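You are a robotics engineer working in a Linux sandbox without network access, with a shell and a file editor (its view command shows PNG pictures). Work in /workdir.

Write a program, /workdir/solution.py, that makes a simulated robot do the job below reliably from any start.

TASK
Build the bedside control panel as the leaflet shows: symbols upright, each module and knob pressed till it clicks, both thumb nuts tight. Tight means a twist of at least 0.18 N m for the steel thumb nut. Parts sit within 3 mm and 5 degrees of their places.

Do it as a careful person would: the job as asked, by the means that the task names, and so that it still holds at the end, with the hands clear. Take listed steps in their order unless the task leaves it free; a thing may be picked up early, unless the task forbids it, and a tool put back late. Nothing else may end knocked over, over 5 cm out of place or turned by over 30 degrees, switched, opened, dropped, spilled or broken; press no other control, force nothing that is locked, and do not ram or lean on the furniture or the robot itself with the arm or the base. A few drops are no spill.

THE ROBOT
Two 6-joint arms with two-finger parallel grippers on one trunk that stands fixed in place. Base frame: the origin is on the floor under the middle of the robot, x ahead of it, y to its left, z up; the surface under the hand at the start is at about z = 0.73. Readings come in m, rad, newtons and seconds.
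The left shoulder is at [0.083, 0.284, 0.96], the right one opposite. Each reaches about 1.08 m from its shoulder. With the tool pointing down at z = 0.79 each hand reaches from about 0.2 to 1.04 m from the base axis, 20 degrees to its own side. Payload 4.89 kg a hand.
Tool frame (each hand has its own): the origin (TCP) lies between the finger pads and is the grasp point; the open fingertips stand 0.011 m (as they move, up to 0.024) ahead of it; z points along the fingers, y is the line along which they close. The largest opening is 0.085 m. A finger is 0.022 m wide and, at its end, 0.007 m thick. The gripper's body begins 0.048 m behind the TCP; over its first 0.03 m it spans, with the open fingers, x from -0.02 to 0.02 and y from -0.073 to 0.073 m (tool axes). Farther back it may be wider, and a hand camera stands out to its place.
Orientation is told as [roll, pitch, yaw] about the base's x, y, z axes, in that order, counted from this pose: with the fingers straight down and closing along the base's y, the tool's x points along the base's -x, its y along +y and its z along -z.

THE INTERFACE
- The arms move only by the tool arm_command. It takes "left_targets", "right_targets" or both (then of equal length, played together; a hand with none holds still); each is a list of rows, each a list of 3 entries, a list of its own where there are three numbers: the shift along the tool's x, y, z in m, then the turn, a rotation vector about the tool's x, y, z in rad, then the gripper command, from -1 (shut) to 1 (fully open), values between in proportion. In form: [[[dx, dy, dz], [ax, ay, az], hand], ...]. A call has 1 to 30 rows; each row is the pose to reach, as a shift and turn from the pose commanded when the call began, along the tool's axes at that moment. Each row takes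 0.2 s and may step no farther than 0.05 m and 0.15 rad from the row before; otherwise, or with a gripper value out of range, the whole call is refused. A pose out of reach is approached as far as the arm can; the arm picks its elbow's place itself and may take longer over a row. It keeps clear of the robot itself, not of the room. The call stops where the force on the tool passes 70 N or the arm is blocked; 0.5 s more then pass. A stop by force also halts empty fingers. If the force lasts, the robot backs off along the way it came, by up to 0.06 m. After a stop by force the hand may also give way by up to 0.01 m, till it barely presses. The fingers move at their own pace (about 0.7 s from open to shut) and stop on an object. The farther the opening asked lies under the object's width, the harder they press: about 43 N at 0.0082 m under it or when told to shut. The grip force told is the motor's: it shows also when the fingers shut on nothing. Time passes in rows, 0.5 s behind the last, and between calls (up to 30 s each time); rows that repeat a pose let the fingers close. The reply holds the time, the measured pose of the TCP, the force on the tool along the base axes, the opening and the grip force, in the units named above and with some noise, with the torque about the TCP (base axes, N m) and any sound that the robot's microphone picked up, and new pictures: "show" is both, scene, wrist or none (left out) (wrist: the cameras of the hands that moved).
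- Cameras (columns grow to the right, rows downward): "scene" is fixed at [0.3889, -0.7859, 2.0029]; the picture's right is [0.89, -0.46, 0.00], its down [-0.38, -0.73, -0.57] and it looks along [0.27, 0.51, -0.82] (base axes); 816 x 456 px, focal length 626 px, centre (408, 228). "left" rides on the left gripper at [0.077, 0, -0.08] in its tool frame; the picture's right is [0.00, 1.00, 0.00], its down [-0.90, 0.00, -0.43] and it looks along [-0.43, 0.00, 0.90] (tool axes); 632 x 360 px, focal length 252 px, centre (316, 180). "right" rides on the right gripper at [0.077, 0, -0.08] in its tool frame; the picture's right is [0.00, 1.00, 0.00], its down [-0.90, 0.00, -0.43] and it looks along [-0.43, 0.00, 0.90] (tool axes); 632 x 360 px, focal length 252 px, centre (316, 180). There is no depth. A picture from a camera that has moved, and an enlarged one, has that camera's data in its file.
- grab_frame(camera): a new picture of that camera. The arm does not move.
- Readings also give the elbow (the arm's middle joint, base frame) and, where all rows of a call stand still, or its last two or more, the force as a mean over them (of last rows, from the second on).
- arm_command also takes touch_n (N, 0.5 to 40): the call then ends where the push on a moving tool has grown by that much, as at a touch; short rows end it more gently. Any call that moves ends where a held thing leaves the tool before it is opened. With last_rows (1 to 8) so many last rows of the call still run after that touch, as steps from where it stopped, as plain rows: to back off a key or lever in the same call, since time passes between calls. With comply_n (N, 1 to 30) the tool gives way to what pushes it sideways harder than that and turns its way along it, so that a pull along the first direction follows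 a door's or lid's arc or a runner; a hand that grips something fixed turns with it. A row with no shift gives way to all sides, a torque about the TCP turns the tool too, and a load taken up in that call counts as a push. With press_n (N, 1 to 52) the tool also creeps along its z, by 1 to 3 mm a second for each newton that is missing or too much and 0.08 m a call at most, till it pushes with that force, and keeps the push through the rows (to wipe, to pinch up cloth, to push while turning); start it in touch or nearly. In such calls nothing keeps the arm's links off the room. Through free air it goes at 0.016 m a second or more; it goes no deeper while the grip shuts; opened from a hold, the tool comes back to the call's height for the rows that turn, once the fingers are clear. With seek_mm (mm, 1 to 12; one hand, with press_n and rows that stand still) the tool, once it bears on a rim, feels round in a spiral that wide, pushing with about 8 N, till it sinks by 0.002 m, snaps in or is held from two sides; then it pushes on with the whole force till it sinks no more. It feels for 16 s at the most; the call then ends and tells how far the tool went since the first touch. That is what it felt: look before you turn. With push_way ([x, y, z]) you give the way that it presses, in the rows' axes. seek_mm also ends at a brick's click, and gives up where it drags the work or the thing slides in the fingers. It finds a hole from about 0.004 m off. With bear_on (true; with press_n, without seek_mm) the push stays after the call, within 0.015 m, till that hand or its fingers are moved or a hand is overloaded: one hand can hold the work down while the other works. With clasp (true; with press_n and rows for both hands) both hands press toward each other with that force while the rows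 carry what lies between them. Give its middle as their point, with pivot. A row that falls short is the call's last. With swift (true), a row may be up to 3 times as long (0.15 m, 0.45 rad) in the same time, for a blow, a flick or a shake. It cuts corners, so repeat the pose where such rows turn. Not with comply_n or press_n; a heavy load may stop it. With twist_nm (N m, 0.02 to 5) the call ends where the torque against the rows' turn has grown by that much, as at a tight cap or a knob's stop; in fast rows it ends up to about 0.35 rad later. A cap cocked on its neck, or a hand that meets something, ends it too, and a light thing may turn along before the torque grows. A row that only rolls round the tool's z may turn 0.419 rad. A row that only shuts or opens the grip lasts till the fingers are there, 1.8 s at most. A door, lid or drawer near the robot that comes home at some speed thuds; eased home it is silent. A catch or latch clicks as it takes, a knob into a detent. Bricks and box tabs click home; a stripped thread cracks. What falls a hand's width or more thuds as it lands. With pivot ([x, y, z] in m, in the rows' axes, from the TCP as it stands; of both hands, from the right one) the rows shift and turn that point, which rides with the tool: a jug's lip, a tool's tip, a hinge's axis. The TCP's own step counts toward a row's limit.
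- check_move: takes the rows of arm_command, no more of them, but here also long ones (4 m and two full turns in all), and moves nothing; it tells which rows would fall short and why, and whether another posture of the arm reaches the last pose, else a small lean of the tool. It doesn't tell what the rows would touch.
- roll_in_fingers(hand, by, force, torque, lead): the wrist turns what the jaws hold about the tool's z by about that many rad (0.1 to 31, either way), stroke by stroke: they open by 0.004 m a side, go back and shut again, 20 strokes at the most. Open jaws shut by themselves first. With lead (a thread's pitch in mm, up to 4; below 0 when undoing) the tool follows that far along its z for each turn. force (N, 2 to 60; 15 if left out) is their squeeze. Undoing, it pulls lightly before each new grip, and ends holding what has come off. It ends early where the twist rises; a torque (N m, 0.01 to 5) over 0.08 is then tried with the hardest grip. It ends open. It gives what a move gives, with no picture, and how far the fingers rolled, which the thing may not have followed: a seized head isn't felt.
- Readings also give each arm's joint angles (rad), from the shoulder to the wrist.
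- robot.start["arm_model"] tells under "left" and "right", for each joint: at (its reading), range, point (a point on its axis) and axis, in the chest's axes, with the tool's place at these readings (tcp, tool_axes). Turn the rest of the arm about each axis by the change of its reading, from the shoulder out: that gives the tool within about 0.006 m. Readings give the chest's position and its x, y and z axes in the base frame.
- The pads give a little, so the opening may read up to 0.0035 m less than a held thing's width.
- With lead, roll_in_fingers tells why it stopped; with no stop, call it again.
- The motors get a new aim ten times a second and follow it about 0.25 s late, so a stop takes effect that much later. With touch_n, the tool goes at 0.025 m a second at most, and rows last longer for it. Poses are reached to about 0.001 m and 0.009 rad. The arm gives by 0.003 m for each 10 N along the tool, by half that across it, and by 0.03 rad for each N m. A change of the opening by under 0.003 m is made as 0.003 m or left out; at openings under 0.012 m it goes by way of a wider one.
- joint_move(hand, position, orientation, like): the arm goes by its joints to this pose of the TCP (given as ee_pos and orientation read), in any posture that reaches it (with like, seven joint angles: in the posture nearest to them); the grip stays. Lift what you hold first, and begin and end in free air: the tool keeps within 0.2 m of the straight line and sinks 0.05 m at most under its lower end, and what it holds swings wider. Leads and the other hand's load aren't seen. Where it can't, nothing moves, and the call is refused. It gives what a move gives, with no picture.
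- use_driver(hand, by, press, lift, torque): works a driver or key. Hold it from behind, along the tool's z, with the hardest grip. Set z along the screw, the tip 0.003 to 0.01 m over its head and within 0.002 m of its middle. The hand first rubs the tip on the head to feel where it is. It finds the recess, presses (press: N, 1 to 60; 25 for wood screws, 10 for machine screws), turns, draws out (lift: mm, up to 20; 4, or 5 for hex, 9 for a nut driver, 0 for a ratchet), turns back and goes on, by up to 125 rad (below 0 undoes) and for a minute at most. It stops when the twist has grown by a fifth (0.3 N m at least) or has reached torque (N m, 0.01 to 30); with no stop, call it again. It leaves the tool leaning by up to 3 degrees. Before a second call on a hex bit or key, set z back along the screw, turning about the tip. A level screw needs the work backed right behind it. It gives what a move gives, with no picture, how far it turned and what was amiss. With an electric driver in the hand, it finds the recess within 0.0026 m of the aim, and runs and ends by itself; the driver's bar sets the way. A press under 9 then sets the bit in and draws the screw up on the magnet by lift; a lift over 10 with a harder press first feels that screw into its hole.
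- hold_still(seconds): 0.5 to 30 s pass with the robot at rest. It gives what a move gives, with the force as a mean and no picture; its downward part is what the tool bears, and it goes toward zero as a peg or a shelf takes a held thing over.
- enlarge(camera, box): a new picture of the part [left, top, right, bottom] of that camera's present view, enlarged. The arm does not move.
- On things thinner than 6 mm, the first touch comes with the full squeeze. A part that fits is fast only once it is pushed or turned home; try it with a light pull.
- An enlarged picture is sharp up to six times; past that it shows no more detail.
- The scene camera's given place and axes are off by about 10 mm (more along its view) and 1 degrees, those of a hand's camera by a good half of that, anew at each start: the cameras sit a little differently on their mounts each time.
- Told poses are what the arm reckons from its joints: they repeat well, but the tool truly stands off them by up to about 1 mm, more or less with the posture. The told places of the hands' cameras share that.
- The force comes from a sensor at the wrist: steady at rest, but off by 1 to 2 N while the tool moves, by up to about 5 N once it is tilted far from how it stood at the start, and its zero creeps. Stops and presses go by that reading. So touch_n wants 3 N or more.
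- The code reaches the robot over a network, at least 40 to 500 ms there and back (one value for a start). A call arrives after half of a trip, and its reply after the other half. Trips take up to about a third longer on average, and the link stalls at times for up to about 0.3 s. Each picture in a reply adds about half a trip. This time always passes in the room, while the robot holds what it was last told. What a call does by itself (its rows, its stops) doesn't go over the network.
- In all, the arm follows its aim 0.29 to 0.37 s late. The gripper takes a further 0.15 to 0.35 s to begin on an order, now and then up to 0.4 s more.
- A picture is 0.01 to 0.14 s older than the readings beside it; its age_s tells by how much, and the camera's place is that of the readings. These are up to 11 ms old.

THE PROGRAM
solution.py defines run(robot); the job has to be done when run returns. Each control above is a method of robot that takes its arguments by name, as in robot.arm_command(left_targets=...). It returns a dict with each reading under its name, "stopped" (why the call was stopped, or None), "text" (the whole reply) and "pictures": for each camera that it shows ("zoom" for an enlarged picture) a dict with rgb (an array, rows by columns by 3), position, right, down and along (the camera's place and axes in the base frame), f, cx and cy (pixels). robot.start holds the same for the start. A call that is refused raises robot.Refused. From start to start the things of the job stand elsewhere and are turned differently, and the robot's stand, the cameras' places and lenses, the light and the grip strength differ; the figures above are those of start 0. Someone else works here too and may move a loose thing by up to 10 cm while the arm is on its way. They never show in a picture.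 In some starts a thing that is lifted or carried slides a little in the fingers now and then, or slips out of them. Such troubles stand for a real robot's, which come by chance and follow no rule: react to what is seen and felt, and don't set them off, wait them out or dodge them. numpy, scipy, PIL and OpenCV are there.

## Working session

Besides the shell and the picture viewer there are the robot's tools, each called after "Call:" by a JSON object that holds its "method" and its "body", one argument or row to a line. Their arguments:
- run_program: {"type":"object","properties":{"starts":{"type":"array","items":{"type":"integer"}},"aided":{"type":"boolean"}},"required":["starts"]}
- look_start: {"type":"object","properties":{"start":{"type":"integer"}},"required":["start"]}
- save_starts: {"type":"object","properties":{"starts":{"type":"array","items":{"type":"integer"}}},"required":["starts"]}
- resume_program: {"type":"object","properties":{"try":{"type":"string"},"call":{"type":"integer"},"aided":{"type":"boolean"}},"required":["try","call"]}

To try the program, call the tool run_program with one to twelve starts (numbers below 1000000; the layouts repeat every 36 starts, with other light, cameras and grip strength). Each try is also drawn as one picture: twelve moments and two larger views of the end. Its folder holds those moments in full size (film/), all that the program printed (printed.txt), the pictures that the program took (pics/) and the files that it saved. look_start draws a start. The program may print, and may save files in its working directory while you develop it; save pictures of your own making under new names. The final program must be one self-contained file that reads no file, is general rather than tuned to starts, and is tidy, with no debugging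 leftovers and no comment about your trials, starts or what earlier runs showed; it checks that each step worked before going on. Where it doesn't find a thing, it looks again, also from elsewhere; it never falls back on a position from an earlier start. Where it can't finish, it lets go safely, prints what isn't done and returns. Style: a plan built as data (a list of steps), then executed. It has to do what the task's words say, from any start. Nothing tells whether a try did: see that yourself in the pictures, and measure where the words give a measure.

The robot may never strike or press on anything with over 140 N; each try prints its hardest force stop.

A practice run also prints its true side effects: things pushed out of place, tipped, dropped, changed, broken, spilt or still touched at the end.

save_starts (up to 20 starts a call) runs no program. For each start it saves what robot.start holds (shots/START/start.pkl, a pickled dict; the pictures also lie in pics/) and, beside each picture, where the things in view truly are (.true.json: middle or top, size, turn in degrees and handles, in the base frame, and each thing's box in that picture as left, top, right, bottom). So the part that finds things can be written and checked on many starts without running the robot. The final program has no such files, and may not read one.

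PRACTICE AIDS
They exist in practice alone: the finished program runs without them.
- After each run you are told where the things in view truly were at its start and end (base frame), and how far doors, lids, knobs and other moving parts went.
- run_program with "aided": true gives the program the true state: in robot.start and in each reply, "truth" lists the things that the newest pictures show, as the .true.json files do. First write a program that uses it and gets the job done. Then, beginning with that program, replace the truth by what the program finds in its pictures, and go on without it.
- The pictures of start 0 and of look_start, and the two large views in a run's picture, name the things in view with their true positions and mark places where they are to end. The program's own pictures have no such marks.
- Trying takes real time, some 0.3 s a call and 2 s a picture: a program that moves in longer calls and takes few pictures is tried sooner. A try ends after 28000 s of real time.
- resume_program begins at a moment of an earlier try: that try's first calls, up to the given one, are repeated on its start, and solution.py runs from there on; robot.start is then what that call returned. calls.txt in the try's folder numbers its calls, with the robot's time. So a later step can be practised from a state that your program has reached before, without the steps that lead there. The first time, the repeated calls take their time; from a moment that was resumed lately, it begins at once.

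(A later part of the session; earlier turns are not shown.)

```bash
cd /workdir; sed -n 1400,1700p src/main.py
```

```text
        """Looks from above whether the step's part is on its seat, or no more than a push or a thread above it."""
        sort, seat = step.kind.sort, self.room.seat(step)
        view = arm.look(seat[:3, 3], 1 if sort is PLATES else 2)
        view.screens += [(self.room.base, self.room.panel.boxes - [[0], [MM]])]
        T, support = align(sort.shape, shifted(seat, Z * sort.rim / 3), [view], extents((2.5, 0), (2.5, 0), (sort.rim / MM / 2, 0)),
                           extents((0, 0.5), (0, 0.5), (0, 0 if sort.round else 1)))
        if sort.module:
            return any((print_match(step.kind, at, [view]) or 0) > 0.35 for at in (T, seat))
        return support > 0.72 and T[2, 3] < seat[2, 3] + 4 * MM if sort is PLATES else support > 0.55

    def already_on(self, step):
        """If the step's part was left on its seat by an earlier attempt, returns the arm that is now above it."""
        for grip in self.seat_grips(step)[:1] if self.carried_to else ():
            self.hover(grip.arm, step, grip.hold, grip.width + SPARE_OPENING)
            if self.sits(grip.arm, step):
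                return grip.arm
        return None

    def measure_base(self, arm):
        """Measures the base from above a seat; tells whether it stands as was thought."""
        room, before = self.room, self.room.base
        view, screens = arm.look(), room.screens(room.base, [room.panel])
        if self.carried_to and not arm.load:
            screens.append((room.seat(self.carried_to), self.carried_to.kind.sort.shape.boxes))
        view.screens += arm.load_screen() + screens
        T, support = align(room.panel, levelled(before, arm.floor), [view], extents((6, 0), (6, 0), (0, 3)),
                           extents((0, 0.02), (0, 0.02), (0.3, 0)))
        if support > 0.6:
            room.base = T
        else:
            self.find_base(self.look_around(arm, before[:3, 3], (12, 24), 0.33))
        return support > 0.6 and gap(before, T)[0] < 6 * MM

    # ---- choosing grips and spots

    def seat_relief(self, *without):
        return Relief(self.room, [self.room.panel, *without])

    def best_seat(self, arm, step, relief, hold, points):
        """The least awkward of the step's like seats for this hold, and its cost."""
        seats = [self.room.seat(step, yaw) for yaw in step.kind.turns]
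        costs = [relief.strain_down(arm, T @ hold, points) + effort(arm, T @ hold) / 10 for T in seats]
        return min(costs), step.kind.turns[int(np.argmin(costs))]

    def seat_grips(self, step, relief=None):
        """The grips with which this step's seat is in reach, the easiest first."""
        relief = relief or self.seat_relief()
        grips = [Grip(self.best_seat(arm, step, relief, hold, hand_points(round((width + SPARE_OPENING) / MM)))[0], arm, hold, width, Z)
                 for arm, (hold, width) in itertools.product(self.arms, upright_holds(step.kind.sort)[:2])]
        return sorted((grip for grip in grips if grip.cost < math.inf), key=lambda grip: grip.cost)

    def seats_within(self, limit, shift=np.zeros(3)):
        """Whether all the seats still to fill can be reached at less than this cost, were the base shifted."""
        room, base = self.room, self.room.base
        relief = self.seat_relief(*room.loose)
        room.base = shifted(base, shift)
        within = all(any(grip.cost < limit for grip in self.seat_grips(step, relief)) for step in self.todo if step.kind)
        room.base = base
        return within

    def base_grips(self):
        """The grips for sliding the base: on a rib between two empty pockets, or on a fitted part."""
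        holds = []
        empty = [step for step in self.todo if step.kind and step.kind.sort.module]
        for a, b in zip(empty, empty[1:]):
            if a.seat[1] == b.seat[1]:
                width = b.seat[0] - a.seat[0] - 2 * a.kind.sort.shape.boxes[0, 1, 0] - 1.2 * MM
                holds += [(tool_hold((a.seat + b.seat) / 2 - 7.5 * MM * Z, turn(lean * DEG * X) @ -Z, side * X, width), width)
                          for side, lean in itertools.product((1, -1), range(-30, 31, 15))]
        plates = [step for step in self.room.fitted if step.kind is FACE_PLATE]
        for step in plates or self.room.fitted:
            holds += [(pose(at=step.seat) @ hold, width) for hold, width in upright_holds(step.kind.sort)]
        relief, grips = self.seat_relief(), []
        for arm, (hold, width) in itertools.product(self.arms, holds):
            cost = relief.strain_down(arm, self.room.base @ hold, arm.points(width + SPARE_OPENING))
            grips.append(Grip(cost + 10 * np.linalg.norm(hold[:2, 3]) + 4 * (1 + hold[2, 2]), arm, hold, width, Z))
        return sorted((grip for grip in grips if grip.cost < math.inf), key=lambda grip: grip.cost)

    def grip_to_fit(self, part, step):
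        """The best grip that takes the part straight to its seat, if there is one."""
        if part.T[2, 2] < 0.9:
            return None
        here, there = Relief(self.room, [part]), self.seat_relief(part)
        grips = []
        for arm, (hold, width) in itertools.product(self.arms, upright_holds(part.sort)):
            points = arm.points(width + SPARE_OPENING)
            cost = here.strain_down(arm, part.T @ hold, points) + effort(arm, part.T @ hold)
            if cost < math.inf:
                grips.append(Grip(cost + self.best_seat(arm, step, there, hold, points)[0], arm, hold, width, Z))
        return min((g for g in grips if g.cost < math.inf), key=lambda g: g.cost, default=None)

    def grips_to_carry(self, part, without=()):
        relief, grips = Relief(self.room, [part, *without]), []
        holds = list(carrying_holds(part.sort, np.rint(part.T[2, :3])))
        if part.kind is FACE_PLATE:
            holds = [(hold, width, Z) for hold, width in upright_holds(part.sort)]
        for arm, (hold, width, up) in itertools.product(self.arms, holds):
            T = part.T @ hold
            cost = relief.strain_down(arm, T, arm.points(width + SPARE_OPENING)) + effort(arm, T)
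            leans = (1 + T[2, 2]) ** 2 + (1 + hold[:3, 2] @ up) ** 2
            cost += 6 * (1 - up[2]) + 4 * leans + 0.5 * (abs(hold[1, 1]) < 0.5 and not part.sort.round)
            if cost < math.inf:
                grips.append(Grip(cost, arm, hold, width, up))
        return sorted(grips, key=lambda g: g.cost)

    def stray_grips(self, part, top):
        """Grips from above on a thing of which only some points of its top are known. The best are deep, wide open
        and square to its narrow side; after troubles other sides get their turn."""
        relief, grips = Relief(self.room), []
        yaws = np.radians(np.arange(0, 360, 10))
        bounds = [np.percentile((top - part.T[:3, 3]) @ turn(yaw * Z), (1, 99), axis=0)[:, :2] for yaw in yaws]
        least_area = min(np.prod(high - low) for low, high in bounds)
        for yaw, (low, high), spare in ((*pair, spare) for pair in zip(yaws, bounds) for spare in (45, 25, 12, 7)):
            R, width = turn(yaw * Z), max(high[1] - low[1], 0.022)
            opening = min(width + spare * MM, MAX_OPENING)
            points = np.vstack([hand_points(round(w / MM)) for w in np.linspace(width, opening, 3)])
            askew = 6 * np.prod(high - low) / least_area - 80 * (opening - width)
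            askew += 0.3 * len(self.unsettled) * math.cos(2 * (yaw + self.searches))
            for arm, lean, depth in itertools.product(self.arms, (0, -20, 20), (18, 12, 7)):
                hold = tool_hold(R @ [*(low + high) / 2, part.sort.half[2] - depth * MM], R @ turn(lean * DEG * Y) @ -Z, R @ Y, width)
                cost = relief.strain_down(arm, part.T @ hold, points) / 3 + effort(arm, part.T @ hold)
                grips.append(Grip(cost + askew + abs(lean) / 10 - depth / 3, arm, hold, opening - SPARE_OPENING, Z))
        return sorted((grip for grip in grips if grip.cost < math.inf), key=lambda grip: grip.cost)

    def free_spot(self, part, grip, takers, keep_clear):
        """A pose on open table in which the grip can leave the part for one of `takers` to pick up; or None."""
        room, arm = self.room, grip.arm
        relief = Relief(room, [part])
        spots = Grid((0.3, -0.55), (1.0, 0.5), 0.025).points(room.floor).reshape(-1, 3)
        spots = spots[room.on_table(spots, 0.07) & keep_clear(spots)]
        room_around = relief.clearance(spots) - np.linalg.norm(part.sort.half[:2]) * (1.15 if part.kind is FACE_PLATE else 1)
        reach = {a: abs(np.linalg.norm(spots[:, :2] - a.root[:2], axis=1) - 0.62) for a in self.arms}
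        awkward = np.min([reach[a] + 0.05 * (a is not arm) for a in takers], 0)
        costs = (30 * np.maximum(0, 0.08 - room_around) + 10 * np.maximum(0, awkward - 0.17) + 10 * np.maximum(0, reach[arm] - 0.2)
                 + np.linalg.norm(spots - room.base[:3, 3], axis=1) + 0.5 * np.linalg.norm(spots - arm.T[:3, 3], axis=1)
                 + 0.3 * ~room.on_table(spots, 0.15))
        costs[(room_around < 0.02) | (np.min([reach[a] for a in takers], 0) > 0.26)] = math.inf
        hand, start, options = hand_points(round((grip.width + SPARE_OPENING) / MM)), part.T @ grip.hold, [(math.inf, None)]
        tipping = [(hold, hand_points(round((width + SPARE_OPENING) / MM))) for hold, width, up in carrying_holds(part.sort, grip.up)
                   if up[2] > grip.up[2] + 0.5 and abs(hold[:3, 2] @ (up - grip.up)) < 0.01]

        def strain(T):
            """That of setting the part down at T, and of taking it up from there if it has yet to be tipped."""
            now = relief.strain_down(arm, T @ grip.hold, hand) + 0.15 * gap(T @ grip.hold, start)[1]
            later = (relief.strain_down(a, T @ hold, points) for a in self.arms for hold, points in tipping)
            return now + min(min(later, default=0), 8) if now < math.inf else now

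        for i in np.argsort(costs)[:60]:
            if costs[i] >= options[min(8, len(options)) - 1][0] - 0.2:
                break
            options += [(costs[i] + strain(T), T) for T in resting_poses(part.sort, grip.up, spots[i], arm.floor)]
            options.sort(key=lambda option: option[0])
        loaded = np.vstack([hand, carry(inverse(grip.hold), part.sort.skin)])
        return next((T for cost, T in options[:8] if cost < math.inf
                     and relief.route(arm, arm.aloft(start, loaded), arm.aloft(T @ grip.hold, loaded), loaded)), None)

    # ---- handling

    def pick(self, part, choose):
        """Picks the part up with the grip that `choose` gives once the part is seen to lie as thought.
        Returns that grip, or None when `choose` gives none."""
        for _ in range(4):
            kind, grip = part.kind, choose()
            if grip is None:
                return None
            arm = grip.arm
            self.travel(arm, part.T @ grip.hold, grip.width + SPARE_OPENING)
            as_thought = self.inspect(arm, part)
            if part.kind is not kind:
                return None
            if as_thought and Relief(self.room, [part]).strain(arm, part.T @ grip.hold, arm.points()) < math.inf:
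                break
        else:
            raise Trouble(f'the {part.kind.name} keeps showing differently', part.T)
        short = arm.lower(part.T @ grip.hold, 6)
        if arm.stopped and short > 3 * MM:
            raise Trouble(f'the fingers met something at the {part.kind.name}', part.T)
        if arm.stopped:
            arm.go(shifted(arm.T, 2 * MM * Z))
        arm.set_opening(0)
        if abs(arm.width - grip.width) > 3 * MM:
            arm.set_opening(grip.width + SPARE_OPENING)
            raise Trouble(f'the fingers missed the {part.kind.name}', part.T)
        self.room.loose.remove(part)
        off = (inverse(arm.T) @ part.T - inverse(grip.hold))[:3, 3] * [1, 0, 1]  # the fingers centre it along y
        arm.load, arm.load_pose, arm.load_width = part, shifted(inverse(grip.hold), off), grip.width
        arm.lift()
        return grip

    def set_down(self, arm, T):
        stray = arm.load.kind is STRAY
        self.travel(arm, T @ inverse(arm.load_pose))
        if not stray:
            with contextlib.suppress(Trouble):  # the touch tells the height, and the next grip begins with a look
                self.measure_load(arm)
        doubt = 42 * MM if stray else 4 * MM
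        if arm.lower(shifted(T @ inverse(arm.load_pose), -doubt * Z), 4) > doubt + 10 * MM:
            raise Trouble(f'something is in the way under the {arm.load.kind.name}', T)
        part = arm.let_go()
        if stray:
            return self.look_again(arm, T[:3, 3])
        part.T = part.sort.rested(pose(T[:3, :3], part.T[:3, 3]), arm.floor)
        self.room.loose.append(part)
        arm.lift()

    def clear_stray(self, point):
        """Looks near a point for a part that lies askew or on top of something, and puts it on open table.
        Tells whether there was one."""
        room, point = self.room, np.array([*point[:2], self.room.floor + 0.03])
        self.searches += 1
        looker = min(self.arms, key=lambda arm: abs(np.linalg.norm(point - arm.root) - 0.6))
        views = self.look_around(looker, point, (24, 24, 12, 24, 24), 0.27, high=12)
        self.take_stock(views, point)
        relief, coarse, fine = Relief(room), Grid(point - 0.19, point + 0.19, 1.6 * MM), Grid(point - 0.22, point + 0.22, MM)

        def known(grid):
            cells = grid.points(room.floor)
            return np.where(room.on_table(cells, 0) & ~apart(cells, [pose(at=point)], 0.17), relief.ample[relief.cells(cells)].T, 1)

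        fitted = [room.seat(step) for step in room.fitted if step.kind.sort.round]
        on_things = (known(coarse) > 0.007) & (known(coarse) < 0.08) & apart(coarse.points(0), fitted, 0.015)
        top = find_round_stray(views, coarse, on_things, looker.floor)
        if top is None:
            top = find_stray(views, fine, known(fine), looker.floor)
        if top is not None:
            self.carry_off(top)
        return top is not None

    def carry_off(self, top):
        """Takes the thing that has these points on its top to open table, unless it proves to be fast."""
        part = Part(STRAY, pose(at=[*(top[:, :2].min(0) + top[:, :2].max(0)) / 2, np.percentile(top[:, 2], 80) - STRAY.sort.half[2]]))
        for grip in self.stray_grips(part, top)[:10]:
            spot = self.free_spot(part, grip, self.arms, lambda points: apart(points, [part.T], 0.1))
            if spot is not None:
                break
        else:
            raise Trouble('no grip reaches a stray part', part.T)
        arm, goal = grip.arm, part.T @ grip.hold
        self.room.loose.append(part)
        try:
            self.travel(arm, shifted(goal, 0.04 * Z), grip.width + SPARE_OPENING)
        finally:
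            self.room.loose.remove(part)
        empty = arm.weight
        if arm.lower(goal, 4) > 6 * MM:
            raise Trouble('the fingers met something at a stray part', part.T)
        arm.set_opening(0)
        arm.command([arm.row(shifted(arm.T, Z * h * MM)) for h in (5, 10, 15, 20, 20, 20)], touch_n=10)
        if arm.stopped or arm.width < 9 * MM or arm.weight > empty + 3.5:
            arm.lower(goal, 4)
            arm.set_opening(grip.width + SPARE_OPENING)
            raise Trouble('a stray part could not be lifted', part.T)
        arm.load, arm.load_pose, arm.load_width = part, inverse(grip.hold), arm.width
        self.set_down(arm, spot)

    def shift(self, part, takers, keep_clear=lambda points: True, depth=0):
        """Moves a part to open table, tipping it toward upright; or moves a neighbour that is in the way of that."""
        spots = []

        def choose():
            for grip in self.grips_to_carry(part)[:25]:
                spots.append(self.free_spot(part, grip, takers, keep_clear))
                if spots[-1] is not None:
                    return grip
            return None

        kind, grip = part.kind, self.pick(part, choose)
        if grip:
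            return self.set_down(grip.arm, spots[-1])
        if part.kind is not kind:
            return None
        neighbours = sorted((p for p in self.room.loose if p is not part), key=lambda p: gap(p.T, part.T)[0])[:6]
        for count in (1, 2, 3) if depth < 2 else ():
            for blockers in itertools.combinations(neighbours, count):
                if self.grips_to_carry(part, blockers):
                    away = lambda points: keep_clear(points) & apart(points, [part.T], 0.2)
                    return self.shift(blockers[0], self.arms, away, depth + 1)
        if part.kind is FACE_PLATE:
            raise Trouble('no grip reaches the face plate', part.T)
        self.room.loose.remove(part)
        return self.carry_off(part.sort.top(part.T))

    def slide_base(self, shift):
        """Draws the base over the table by a level shift."""
        for _ in range(3):
            grips = self.base_grips()
            if not grips:
                raise Stuck('the base is out of reach')
            _, arm, hold, width, _ = grips[0]
            self.travel(arm, self.room.base @ hold, width + SPARE_OPENING)
            if self.measure_base(arm):
                break
        goal = self.room.base @ hold
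        if arm.lower(goal, 6) > 3 * MM:
            raise Trouble('the fingers met something at the base', goal)
        arm.set_opening(0)
        start = arm.T
        if abs(arm.width - width) < 3.5 * MM:
            arm.command([arm.row(shifted(start, shift * f)) for f in np.linspace(0.1, 1, 10)], touch_n=25)
        self.room.base = shifted(self.room.base, arm.T[:3, 3] - start[:3, 3])
        arm.set_opening(width + SPARE_OPENING)
```

```bash
cd /workdir; sed -n 1700,1970p src/main.py; cat dev/hooks.py
```

```text
        arm.set_opening(width + SPARE_OPENING)
        arm.lift()
        self.measure_base(arm)

    def fetch(self, step):
        """Brings the step's part, upright in a hand, to just above its seat; returns that arm and the tool's seated pose."""
        if self.unsettled and np.linalg.norm(self.unsettled[-1][:2] - self.room.base[:2, 3]) < 0.28:
            self.clear_stray(self.room.base[:3, 3])
        if not self.seat_grips(step):
            self.bring_near(step)
        earlier = []
        for _ in range(8):
            part, seat = self.find(step.kind), self.room.seat(step)
            takers = {grip.arm for grip in self.seat_grips(step, self.seat_relief(part))}
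            if not takers:
                nearest = min(self.room.loose, key=lambda other: gap(other.T, seat)[0] - other.sort.half[0])
                self.shift(nearest, self.arms, lambda points: apart(points, [seat], 0.2))
                continue
            if part.kind is not step.kind and part.T[2, 2] > 0.9:
                part.kind = step.kind
            grip = self.pick(part, lambda: self.grip_to_fit(part, step) if part.kind is step.kind else None)
            if grip:
                break
            if part is self.find(step.kind) and not self.grip_to_fit(part, step):
                earlier.append(part.T)
                self.shift(part, takers, lambda points: apart(points, earlier[:-1], 0.08))
        else:
            raise Trouble(f'the {step.kind.name} could not be brought to hand')
        arm, self.carried_to = grip.arm, step
        seat = self.hover(arm, step, inverse(arm.load_pose))
        self.measure_load(arm)
        if part.sort.module:
            self.check_print(arm)
        goal = seat @ inverse(arm.load_pose)
        if arm.lower(shifted(goal, Z * (part.sort.rim + 4 * MM)), 6) > 3 * MM:
            raise Trouble(f'something lies on the seat of the {step.kind.name}', seat)
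        return arm, goal

    def press_on_top(self, arm, step):
        """Presses a part home with the fingertips; tells whether it clicked or stands at its height."""
        sort, seat = step.kind.sort, self.room.seat(step)
        arm.opening = 4 * MM if sort.round else 16 * MM
        closing = seat[:3, :3].T @ arm.T[:3, 1]
        goal = seat @ tool_hold(sort.half[2] * Z, -Z, unit((closing if sort.round else np.rint(closing)) * [1, 1, 0]), arm.opening)
        arm.go(shifted(goal, Z * (sort.rim + 15 * MM)))
        home = False
        if arm.lower(shifted(goal, -3 * MM * Z), 5) < sort.rim + 1.5 * MM:
            home = arm.press(30) or abs(arm.T[2, 3] - goal[2, 3]) < 1.2 * MM
        arm.opening = 2 * sort.half[1] + SPARE_OPENING
        arm.go(shifted(goal, Z * (sort.rim + 25 * MM)))
        return home

    def run_down(self, arm, step, turned):
        """Turns a nut on its stud, stroke by stroke, till it is tight. `turned` is how far it has gone already."""
        width, arm.load = 2 * NUTS.half[1], None
        grasp = (self.room.seat(step) @ tool_hold(2 * MM * Z, -Z, Y, width))[:3, 3]
        relief, points = self.seat_relief(), arm.points(width + 8 * MM)

        def free_roll(way):
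            poses = (pose(arm.T[:3, :3] @ turn(way * 0.1 * k * Z), grasp + 4 * MM * Z) for k in range(1, 60))
            return 0.1 * len(list(itertools.takewhile(lambda T: relief.strain(arm, T, points) < math.inf, poses))) - 0.1

        def roll(angle, pace, sink=0.0, **options):
            count = math.ceil(abs(angle) / pace)
            down = -sink * arm.T[2, :3]
            arm.command([(down * k / count, angle * k / count * Z) for k in range(1, count + 1)], **options)

        limit = turned + 70
        while turned < limit:
            if arm.opening or free_roll(1) < 0.9:
                arm.set_opening(width + 8 * MM)
                if free_roll(-1) > 0.1:
                    arm.go(shifted(arm.T, 8 * MM * Z))
                    roll(-free_roll(-1), 0.4)
                arm.lower(pose(turn(lean_and_yaw(arm.T[:3, :3])[1] * Z) @ DOWN, grasp), 8)
                arm.set_opening(0)
                if abs(arm.width - width) > 3 * MM:
                    raise Trouble('the thumb nut is not between the fingers', arm.T)
            pace = 0.4 if turned + free_roll(1) < 31 else 0.14
            angle = min(max(free_roll(1), 0.1), 29 * pace)
            yaw, slack_twist = lean_and_yaw(arm.T[:3, :3])[1], arm.twist if arm.twist < 0.2 else 0
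            roll(angle, pace, MM * angle / (2 * math.pi), twist_nm=0.15, **({'press_n': 4} if turned < 7 else {}))
            turned += max((yaw - lean_and_yaw(arm.T[:3, :3])[1] + 0.3) % (2 * math.pi) - 0.3, 1)
            if arm.stopped and self.tighten(arm, free_roll(1), slack_twist):
                return
        arm.set_opening(width + 8 * MM)
        self.carry_off(NUTS.top(self.room.seat(step)))
        raise Trouble('the thumb nut turned without getting tight')

    def tighten(self, arm, room_to_turn, slack_twist):
        """Turns on in small steps; tells whether the twist has twice come well over what a tight nut needs."""
        twists = [0, 0]
        for _ in range(min(12, int(room_to_turn / 0.06))):
            arm.command([(np.zeros(3), 0.06 * Z)])
            twists.append(arm.twist - slack_twist)
            if min(twists[-2:]) > 2.2 * TIGHT:
                break
        return sorted(twists)[-2] > 1.4 * TIGHT

    def confirm(self, arm, step):
        arm.lift()
        if not self.sits(arm, step):
            raise Trouble(f'the {step.kind.name} does not show on its seat', self.room.seat(step))

    # ---- the steps

    def look_over(self, _):
        try:
            self.survey()
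        finally:
            self.searches += 1

    def bring_near(self, _):
        """Slides the base toward the robot, clearing its way first, where some of its seats are out of reach."""
        room = self.room
        outline = carry(room.base, BASE.corners()[0])

        def room_beside(shift, points):
            way = cv2.convexHull(np.vstack([outline, outline + shift])[:, :2].astype(np.float32))
            return np.array([-cv2.pointPolygonTest(way, (float(x), float(y)), True) for x, y, _ in points])

        def in_the_way(shift):
            return [part for part in room.loose if room_beside(shift, carry(part.T, part.sort.skin)).min() < 15 * MM]

        if self.seats_within(1.2):
            return
        shifts = [np.array([-x, y, 0]) for x in np.arange(0.02, 0.32, 0.02) for y in (0, -0.04, 0.04, -0.08, 0.08)]
        shifts.sort(key=lambda shift: np.linalg.norm(shift) + 0.03 * len(in_the_way(shift)))
        shift = next((s for s in shifts if room.on_table(outline + s, 0.02).all() and self.seats_within(0.5, s)), None)
        if shift is None:
            raise Stuck('there is no place for the base where all its seats are in reach')
        for _ in range(12):
            for part in in_the_way(shift)[:1]:
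                self.shift(part, self.arms, lambda points: room_beside(shift, points) > 0.06 + part.sort.half[0])
        if not in_the_way(shift):
            self.slide_base(shift)
        if not self.seats_within(1.2):
            raise Trouble('the base is still too far off')

    def snap_in(self, step):
        """Sets a module or knob on its seat and presses it till it clicks."""
        arm, clicked, rim = self.already_on(step), False, step.kind.sort.rim
        if not arm:
            arm, goal = self.fetch(step)
            arm.lower(shifted(goal, -2 * MM * Z), 4)
            unslid = self.room.seat(step) @ upright_holds(step.kind.sort)[0][0]
            caught = arm.T[2, 3] > min(goal[2, 3], unslid[2, 3]) + rim - 2 * MM
            clicked = arm.clicked or arm.press(26, seek=4 if caught else None)
            if not clicked and arm.T[2, 3] - goal[2, 3] > rim - 3 * MM:
                raise Trouble(f'the {step.kind.name} did not go in')
            arm.let_go()
            self.confirm(arm, step)
        if not clicked and not self.press_on_top(arm, step):
            self.carry_off(step.kind.sort.top(shifted(self.room.seat(step), Z * rim / 2)))
            raise Trouble(f'the {step.kind.name} did not click')

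    def lay_on(self, step):
        """Lays the face plate over the modules and studs."""
        arm, goal = self.fetch(step)
        on_studs = arm.lower(shifted(goal, -3 * MM * Z), 5) > 7 * MM
        arm.press(12, seek=3 if on_studs else None)
        if arm.T[2, 3] - goal[2, 3] > 4 * MM:
            raise Trouble('the face plate did not go down')
        arm.let_go()
        self.confirm(arm, step)

    def screw_on(self, step):
        """Sets a thumb nut on its stud, runs it down and tightens it."""
        arm = self.already_on(step)
        if not arm:
            arm, goal = self.fetch(step)
            if arm.lower(goal, 4) > NUTS.rim - 1.5 * MM:
                arm.press(6, seek=3)
            if arm.T[2, 3] - goal[2, 3] > NUTS.rim - 1.5 * MM:
                raise Trouble('the thumb nut did not find its stud')
        self.run_down(arm, step, 0 if arm.load else 31)
        arm.set_opening(2 * NUTS.half[1] + 8 * MM)
        self.confirm(arm, step)

    # ---- running the plan

    def recover(self, trouble):
        """Gets the hands up and empty, and looks again where things may have moved."""
        for arm in self.arms:
            if not arm.load and not arm.opening:
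                arm.set_opening(min(arm.width + SPARE_OPENING, MAX_OPENING))
            arm.lift()
        if trouble.near is not None and self.room.base is not None:
            looker = min(self.arms, key=lambda arm: (not arm.load, np.linalg.norm(arm.T[:3, 3] - trouble.near)))
            self.unsettled.append(trouble.near)
            self.look_again(looker, trouble.near)
        for arm in (arm for arm in self.arms if arm.load):
            hold = inverse(arm.load_pose)
            ups = sorted([*np.eye(3), *-np.eye(3)], key=lambda up: hold[:3, 2] @ up - 0.25 * up[2])
            arm.load.T = arm.T @ arm.load_pose
            spot = self.free_spot(arm.load, Grip(0, arm, hold, arm.load_width, ups[0]), [arm], lambda points: True)
            if spot is None:
                raise Stuck(f'there is no room to put the {arm.load.kind.name} down')
            self.set_down(arm, spot)

    def do(self, step):
        trouble = None
        for _ in range(self.ATTEMPTS):
            try:
                if trouble:
                    self.recover(trouble)
                return step.action(self, step)
            except Trouble as new:
                trouble = new
            except (ValueError, IndexError, cv2.error) as error:
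                trouble = Trouble(f'a measurement could not be worked out ({error})')
            print(f'Trying again: {trouble}.')
        raise Stuck(str(trouble))

    def withdraw(self):
        """Lets go of whatever is still held and takes both hands clear."""
        for _ in range(3):
            try:
                self.recover(Trouble('the work ends'))
                for arm in sorted(self.arms, key=lambda arm: -gap(arm.T, arm.rest)[0]):
                    self.travel(arm, arm.rest, MAX_OPENING, rest_other=False)
                return
            except (Trouble, Stuck) as trouble:
                print(f'While withdrawing: {trouble}.')
        for arm in (arm for arm in self.arms if arm.load):
            with contextlib.suppress(Trouble):
                arm.lower(shifted(arm.T, Z * (arm.floor - arm.T[2, 3])), 4)
                arm.let_go()
                arm.lift()

    def carry_out(self, plan):
        self.todo = list(plan)
        try:
            while self.todo:
                step = self.todo[0]
                self.do(step)
                if step.kind:
                    self.room.fit(step)
                self.todo, self.carried_to, self.unsettled = self.todo[1:], None, []
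        except Stuck as reason:
            print(f'Stopped: {reason}.')
        self.withdraw()
        left = [step.kind.name if step.kind else step.action.__name__.replace('_', ' ') for step in self.todo]
        print(f'Not done: {", ".join(left)}.' if left else 'The panel is built.')


def seated(action, kind, x, y, z):
    return Step(action, kind, np.array([x, y, z]) * MM)


# The leaflet's steps, in its order. Seats are in mm on the base, whose +y is up for the symbols.
PLAN = [
    Step(Worker.look_over, None, None),
    Step(Worker.bring_near, None, None),
    *[seated(Worker.snap_in, kind, *seat, FRAME_TOP)
      for kind, seat in zip((THERMOSTAT, SOCKET, CHARGER, FAN), WIDE_SEATS)],
    *[seated(Worker.snap_in, kind, *seat, FRAME_TOP)
      for kind, seat in zip((READING, CEILING, MASTER, NIGHT, PRIVACY, MAID, CEILING, READING), SWITCH_SEATS)],
    seated(Worker.lay_on, FACE_PLATE, 0, 0, FRAME_TOP),
    *[seated(Worker.screw_on, THUMB_NUT, x, 0, 41) for x in STUDS],
    seated(Worker.snap_in, GOLD_KNOB, *WIDE_SEATS[0], 49),
    seated(Worker.snap_in, BLACK_KNOB, *WIDE_SEATS[3], 49),
]


def run(robot):
    Worker(robot).carry_out(PLAN)


# ================= development hooks
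import pickle, sys, time, traceback, resource, os
_log = open('log.txt', 'w', buffering=1)
_S = {'clock': 0, 'n': 0, 'depth': 0, 'img': 0, 'step': ''}
def _L(*a): print('[%d %.0f]' % (_S['n'], _S['clock']), *a, file=_log)
def _p(T): return '(%.4f %.4f %.4f)' % tuple(T[:3, 3])
def _names(sh): return next((k for k, v in globals().items() if v is sh and k.isupper()), 'PANEL')
def _draw(v, shape, T, screens=(), tag=''):
    im = v.pixels.clip(0, 255).astype(np.uint8)
    e = Edges(v, shape, T, screens)
    if len(e.points):
        o, c = e.nearest(2)
        for u, oo, cc in zip(e.at, o, c):
            cv2.circle(im, tuple(int(x) for x in u * 16), 14, (0, 255, 0) if abs(oo) < 1.2 and cc > .5 else (255, 0, 255), -1, cv2.LINE_AA, 4)
    cv2.putText(im, tag, (4, 14), 0, .45, (255, 255, 0), 1)
    cv2.imwrite('f%04d_%d.jpg' % (_S['n'], _S['img']), im[..., ::-1], [1, 85]); _S['img'] += 1
_rng = np.random.default_rng(int(time.time() * 1000) % 100000)
if INJECT: Worker.ATTEMPTS = 7
class _Spy:
    def __init__(s, r): s._r = r; s.start = r.start; s.Refused = r.Refused
    def __getattr__(s, k):
        def f(**kw):
            if k == 'arm_command' and INJECT and 'w' in _S and len(kw) == 1:
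                (key, rows), = kw.items(); arm = next(a for a in _S['w'].arms if a.side in key)
                if arm.load and arm.load.kind is not FACE_PLATE and len(rows) > 2 and _rng.random() < INJECT * (2 if arm.load.sort.round else 1):
                    j = int(_rng.integers(1, len(rows))); rows = (rows + rows[-1:] * 4)[:j + 3]
                    rows = [[a, b, g if i < j else 2 * (arm.load_width + .012) / .085 - 1] for i, (a, b, g) in enumerate(rows)]
                    _L('INJECT', arm.load.kind.name, j, len(kw[key])); s._r.arm_command(**{key: rows}); _S['n'] += 1
                    kw = {key: [[[0, 0, 0], [0, 0, 0], -1]]}
            r = getattr(s._r, k)(**kw); _S['n'] += 1; _S['clock'] = r.get('clock', _S['clock'])
            if k == 'arm_command':
                h = 'left' if 'left_targets' in kw else 'right'; o = {a: b for a, b in kw.items() if 'targets' not in a and a != 'push_way'}
                extra = [l for l in r['text'].split('\n') if not l.startswith(('left_', 'right_', 'chest', 'clock', 'right joints', 'left joints', 'stops so far', 'heard', 'stopped')) and l.strip()]
                if o or r.get('stopped') or r.get('heard') or extra or len(kw[h + '_targets']) == 1 or not any(np.any(r_[:2]) for r_ in kw[h + '_targets']):
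                    _L('   ', h[0], o, r[h + '_ee_pos'], 'F', r[h + '_ft_force'], 'Tz', r[h + '_torque'][2], 'w', r[h + '_width'], r.get('stopped') or '', r.get('heard') or '', extra or '')
            return r
        return f
_align = align
def align(shape, T, views, span, slack=0.0, axes=np.eye(3), screens=()):
    T2, s = _align(shape, T, views, span, slack, axes, screens)
    who = sys._getframe(1).f_code.co_name
    if who not in ('best_reading', 'take_stock', '<listcomp>', 'pin_down', 'odd_guesses', 'find_plate', 'find_round_stray'):
        d = axes.T @ (T2[:3, 3] - T[:3, 3]) * 1000; w = axes.T @ turn_vector(T2[:3, :3] @ T[:3, :3].T) / DEG
        tag = '%s %s sup %.2f d %s w %s' % (who, _names(shape), s, d.round(1), w.round(1))
        _L('  ', tag, _p(T2))
        if views: _draw(views[0], shape, T2, screens, tag)
    return T2, s
_cal = calibrate
def calibrate(shape, T, views, far):
    T2, s = _cal(shape, T, views, far); _L('calibrate', len(views), _p(T2), '%.2f' % s, (views[0].mount * 1000).round(1), 'yaw %.2f' % math.degrees(math.atan2(T2[1, 0], T2[0, 0])))
    return T2, s
def _wrap(cls, name, post=None):
    f = getattr(cls, name)
    def g(self, *a, **k):
        r = f(self, *a, **k); post(self, r, *a, **k); return r
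    setattr(cls, name, g)
def _desc(p): return '%s %s up%s sup %.2f %s' % (p.kind.name, _p(p.T), np.rint(p.T[2, :3]).astype(int), p.support, sorted(round(float(m), 1) for m in p.misfit.values())[:2])
_wrap(Worker, 'take_stock', lambda w, r, v, around=None: [_L('stock', len(w.room.loose), 'cpu %.0f' % time.process_time())] + [_L('     ', _desc(p)) for p in w.room.loose if around is None or np.linalg.norm(p.T[:2, 3] - around[:2]) < .2])
_wrap(Worker, 'inspect', lambda w, r, arm, p: _L('   read', r, _desc(p)))
_wrap(Worker, 'pick', lambda w, r, p, c: r and _L('  picked', p.kind.name, r.arm.side, 'cost %.1f' % r.cost, 'hold z', r.hold[:3, 2].round(2), 'y', r.hold[:3, 1].round(1), 'up', r.up.round()))
_wrap(Worker, 'set_down', lambda w, r, arm, T: _L('  set down', _p(T)))
_pm = print_match
def print_match(kind, T, views):
    m = _pm(kind, T, views)
    if sys._getframe(1).f_code.co_name == 'sits': _L('   seat print', m)
    if sys._getframe(1).f_code.co_name == 'check_print' and (m or 0) > .4: _L('   hand print', kind.name[:6], round(m, 2))
    return m
_wrap(Worker, 'slide_base', lambda w, r, s: _L('  slid', s, _p(w.room.base)))
_fs = find_stray
def find_stray(views, grid, known, floor):
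    b = _fs(views, grid, known, floor)
    _L('  stray', None if b is None else (len(b), b.mean(0).round(3), np.round(cv2.minAreaRect(b[:, :2].astype(np.float32))[1], 3), np.percentile(b[:, 2], (5, 80, 95)).round(3)), 'cpu %.0f' % time.process_time())
    ims = []
    for v in views[:4]:
        im = v.pixels.clip(0, 255).astype(np.uint8)
        if b is not None:
            for u in v.project(b[::3]).astype(int).clip(0, v.size - 1): im[u[1], u[0]] = (0, 255, 0)
        ims.append(im[:300, 116:516])
    cv2.imwrite('s%04d.jpg' % _S['n'], np.hstack(ims)[..., ::-1], [1, 85])
    w = _S['w']; pickle.dump(dict(mount=views[0].mount, told=[v.told for v in views], known=known.astype(np.float16), low=grid.low, floor=floor, n=_S['n']), open('s%04d.pkl' % _S['n'], 'wb'))
    return b
_frs = find_round_stray
def find_round_stray(*a):
    b = _frs(*a); _L('  round stray', None if b is None else b.mean(0).round(4)); return b
_lower = Arm.lower
def _lo(self, T, touch):
    before = (T[:3, 3] - self.T[:3, 3]) * 1000
    r = _lower(self, T, touch); _L('    lower from', before.round(1), 'short %.1f' % (r * 1000), 'off', ((self.T[:2, 3] - T[:2, 3]) * 1000).round(1), '%.1f deg' % (gap(self.T, T)[1] / DEG)); return r
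Arm.lower = _lo
_do = Worker.do
def _d(self, step):
    _L('STEP', step.action.__name__, step.kind and step.kind.name, 'cpu %.0f' % time.process_time(), 'mem', resource.getrusage(0).ru_maxrss // 1024)
    _S['w'] = self; _do(self, step)
Worker.do = _d
_ti = Trouble.__init__
def _t(self, what, near=None): _ti(self, what, near); _L('TROUBLE', what, None if near is None else _p(near), traceback.format_exc() if 'worked out' in what else '')
Trouble.__init__ = _t
_run = run
def run(robot):
    try: _run(_Spy(robot))
    except Exception: _L(traceback.format_exc()); raise
    _L('END cpu %.0f' % time.process_time())
```

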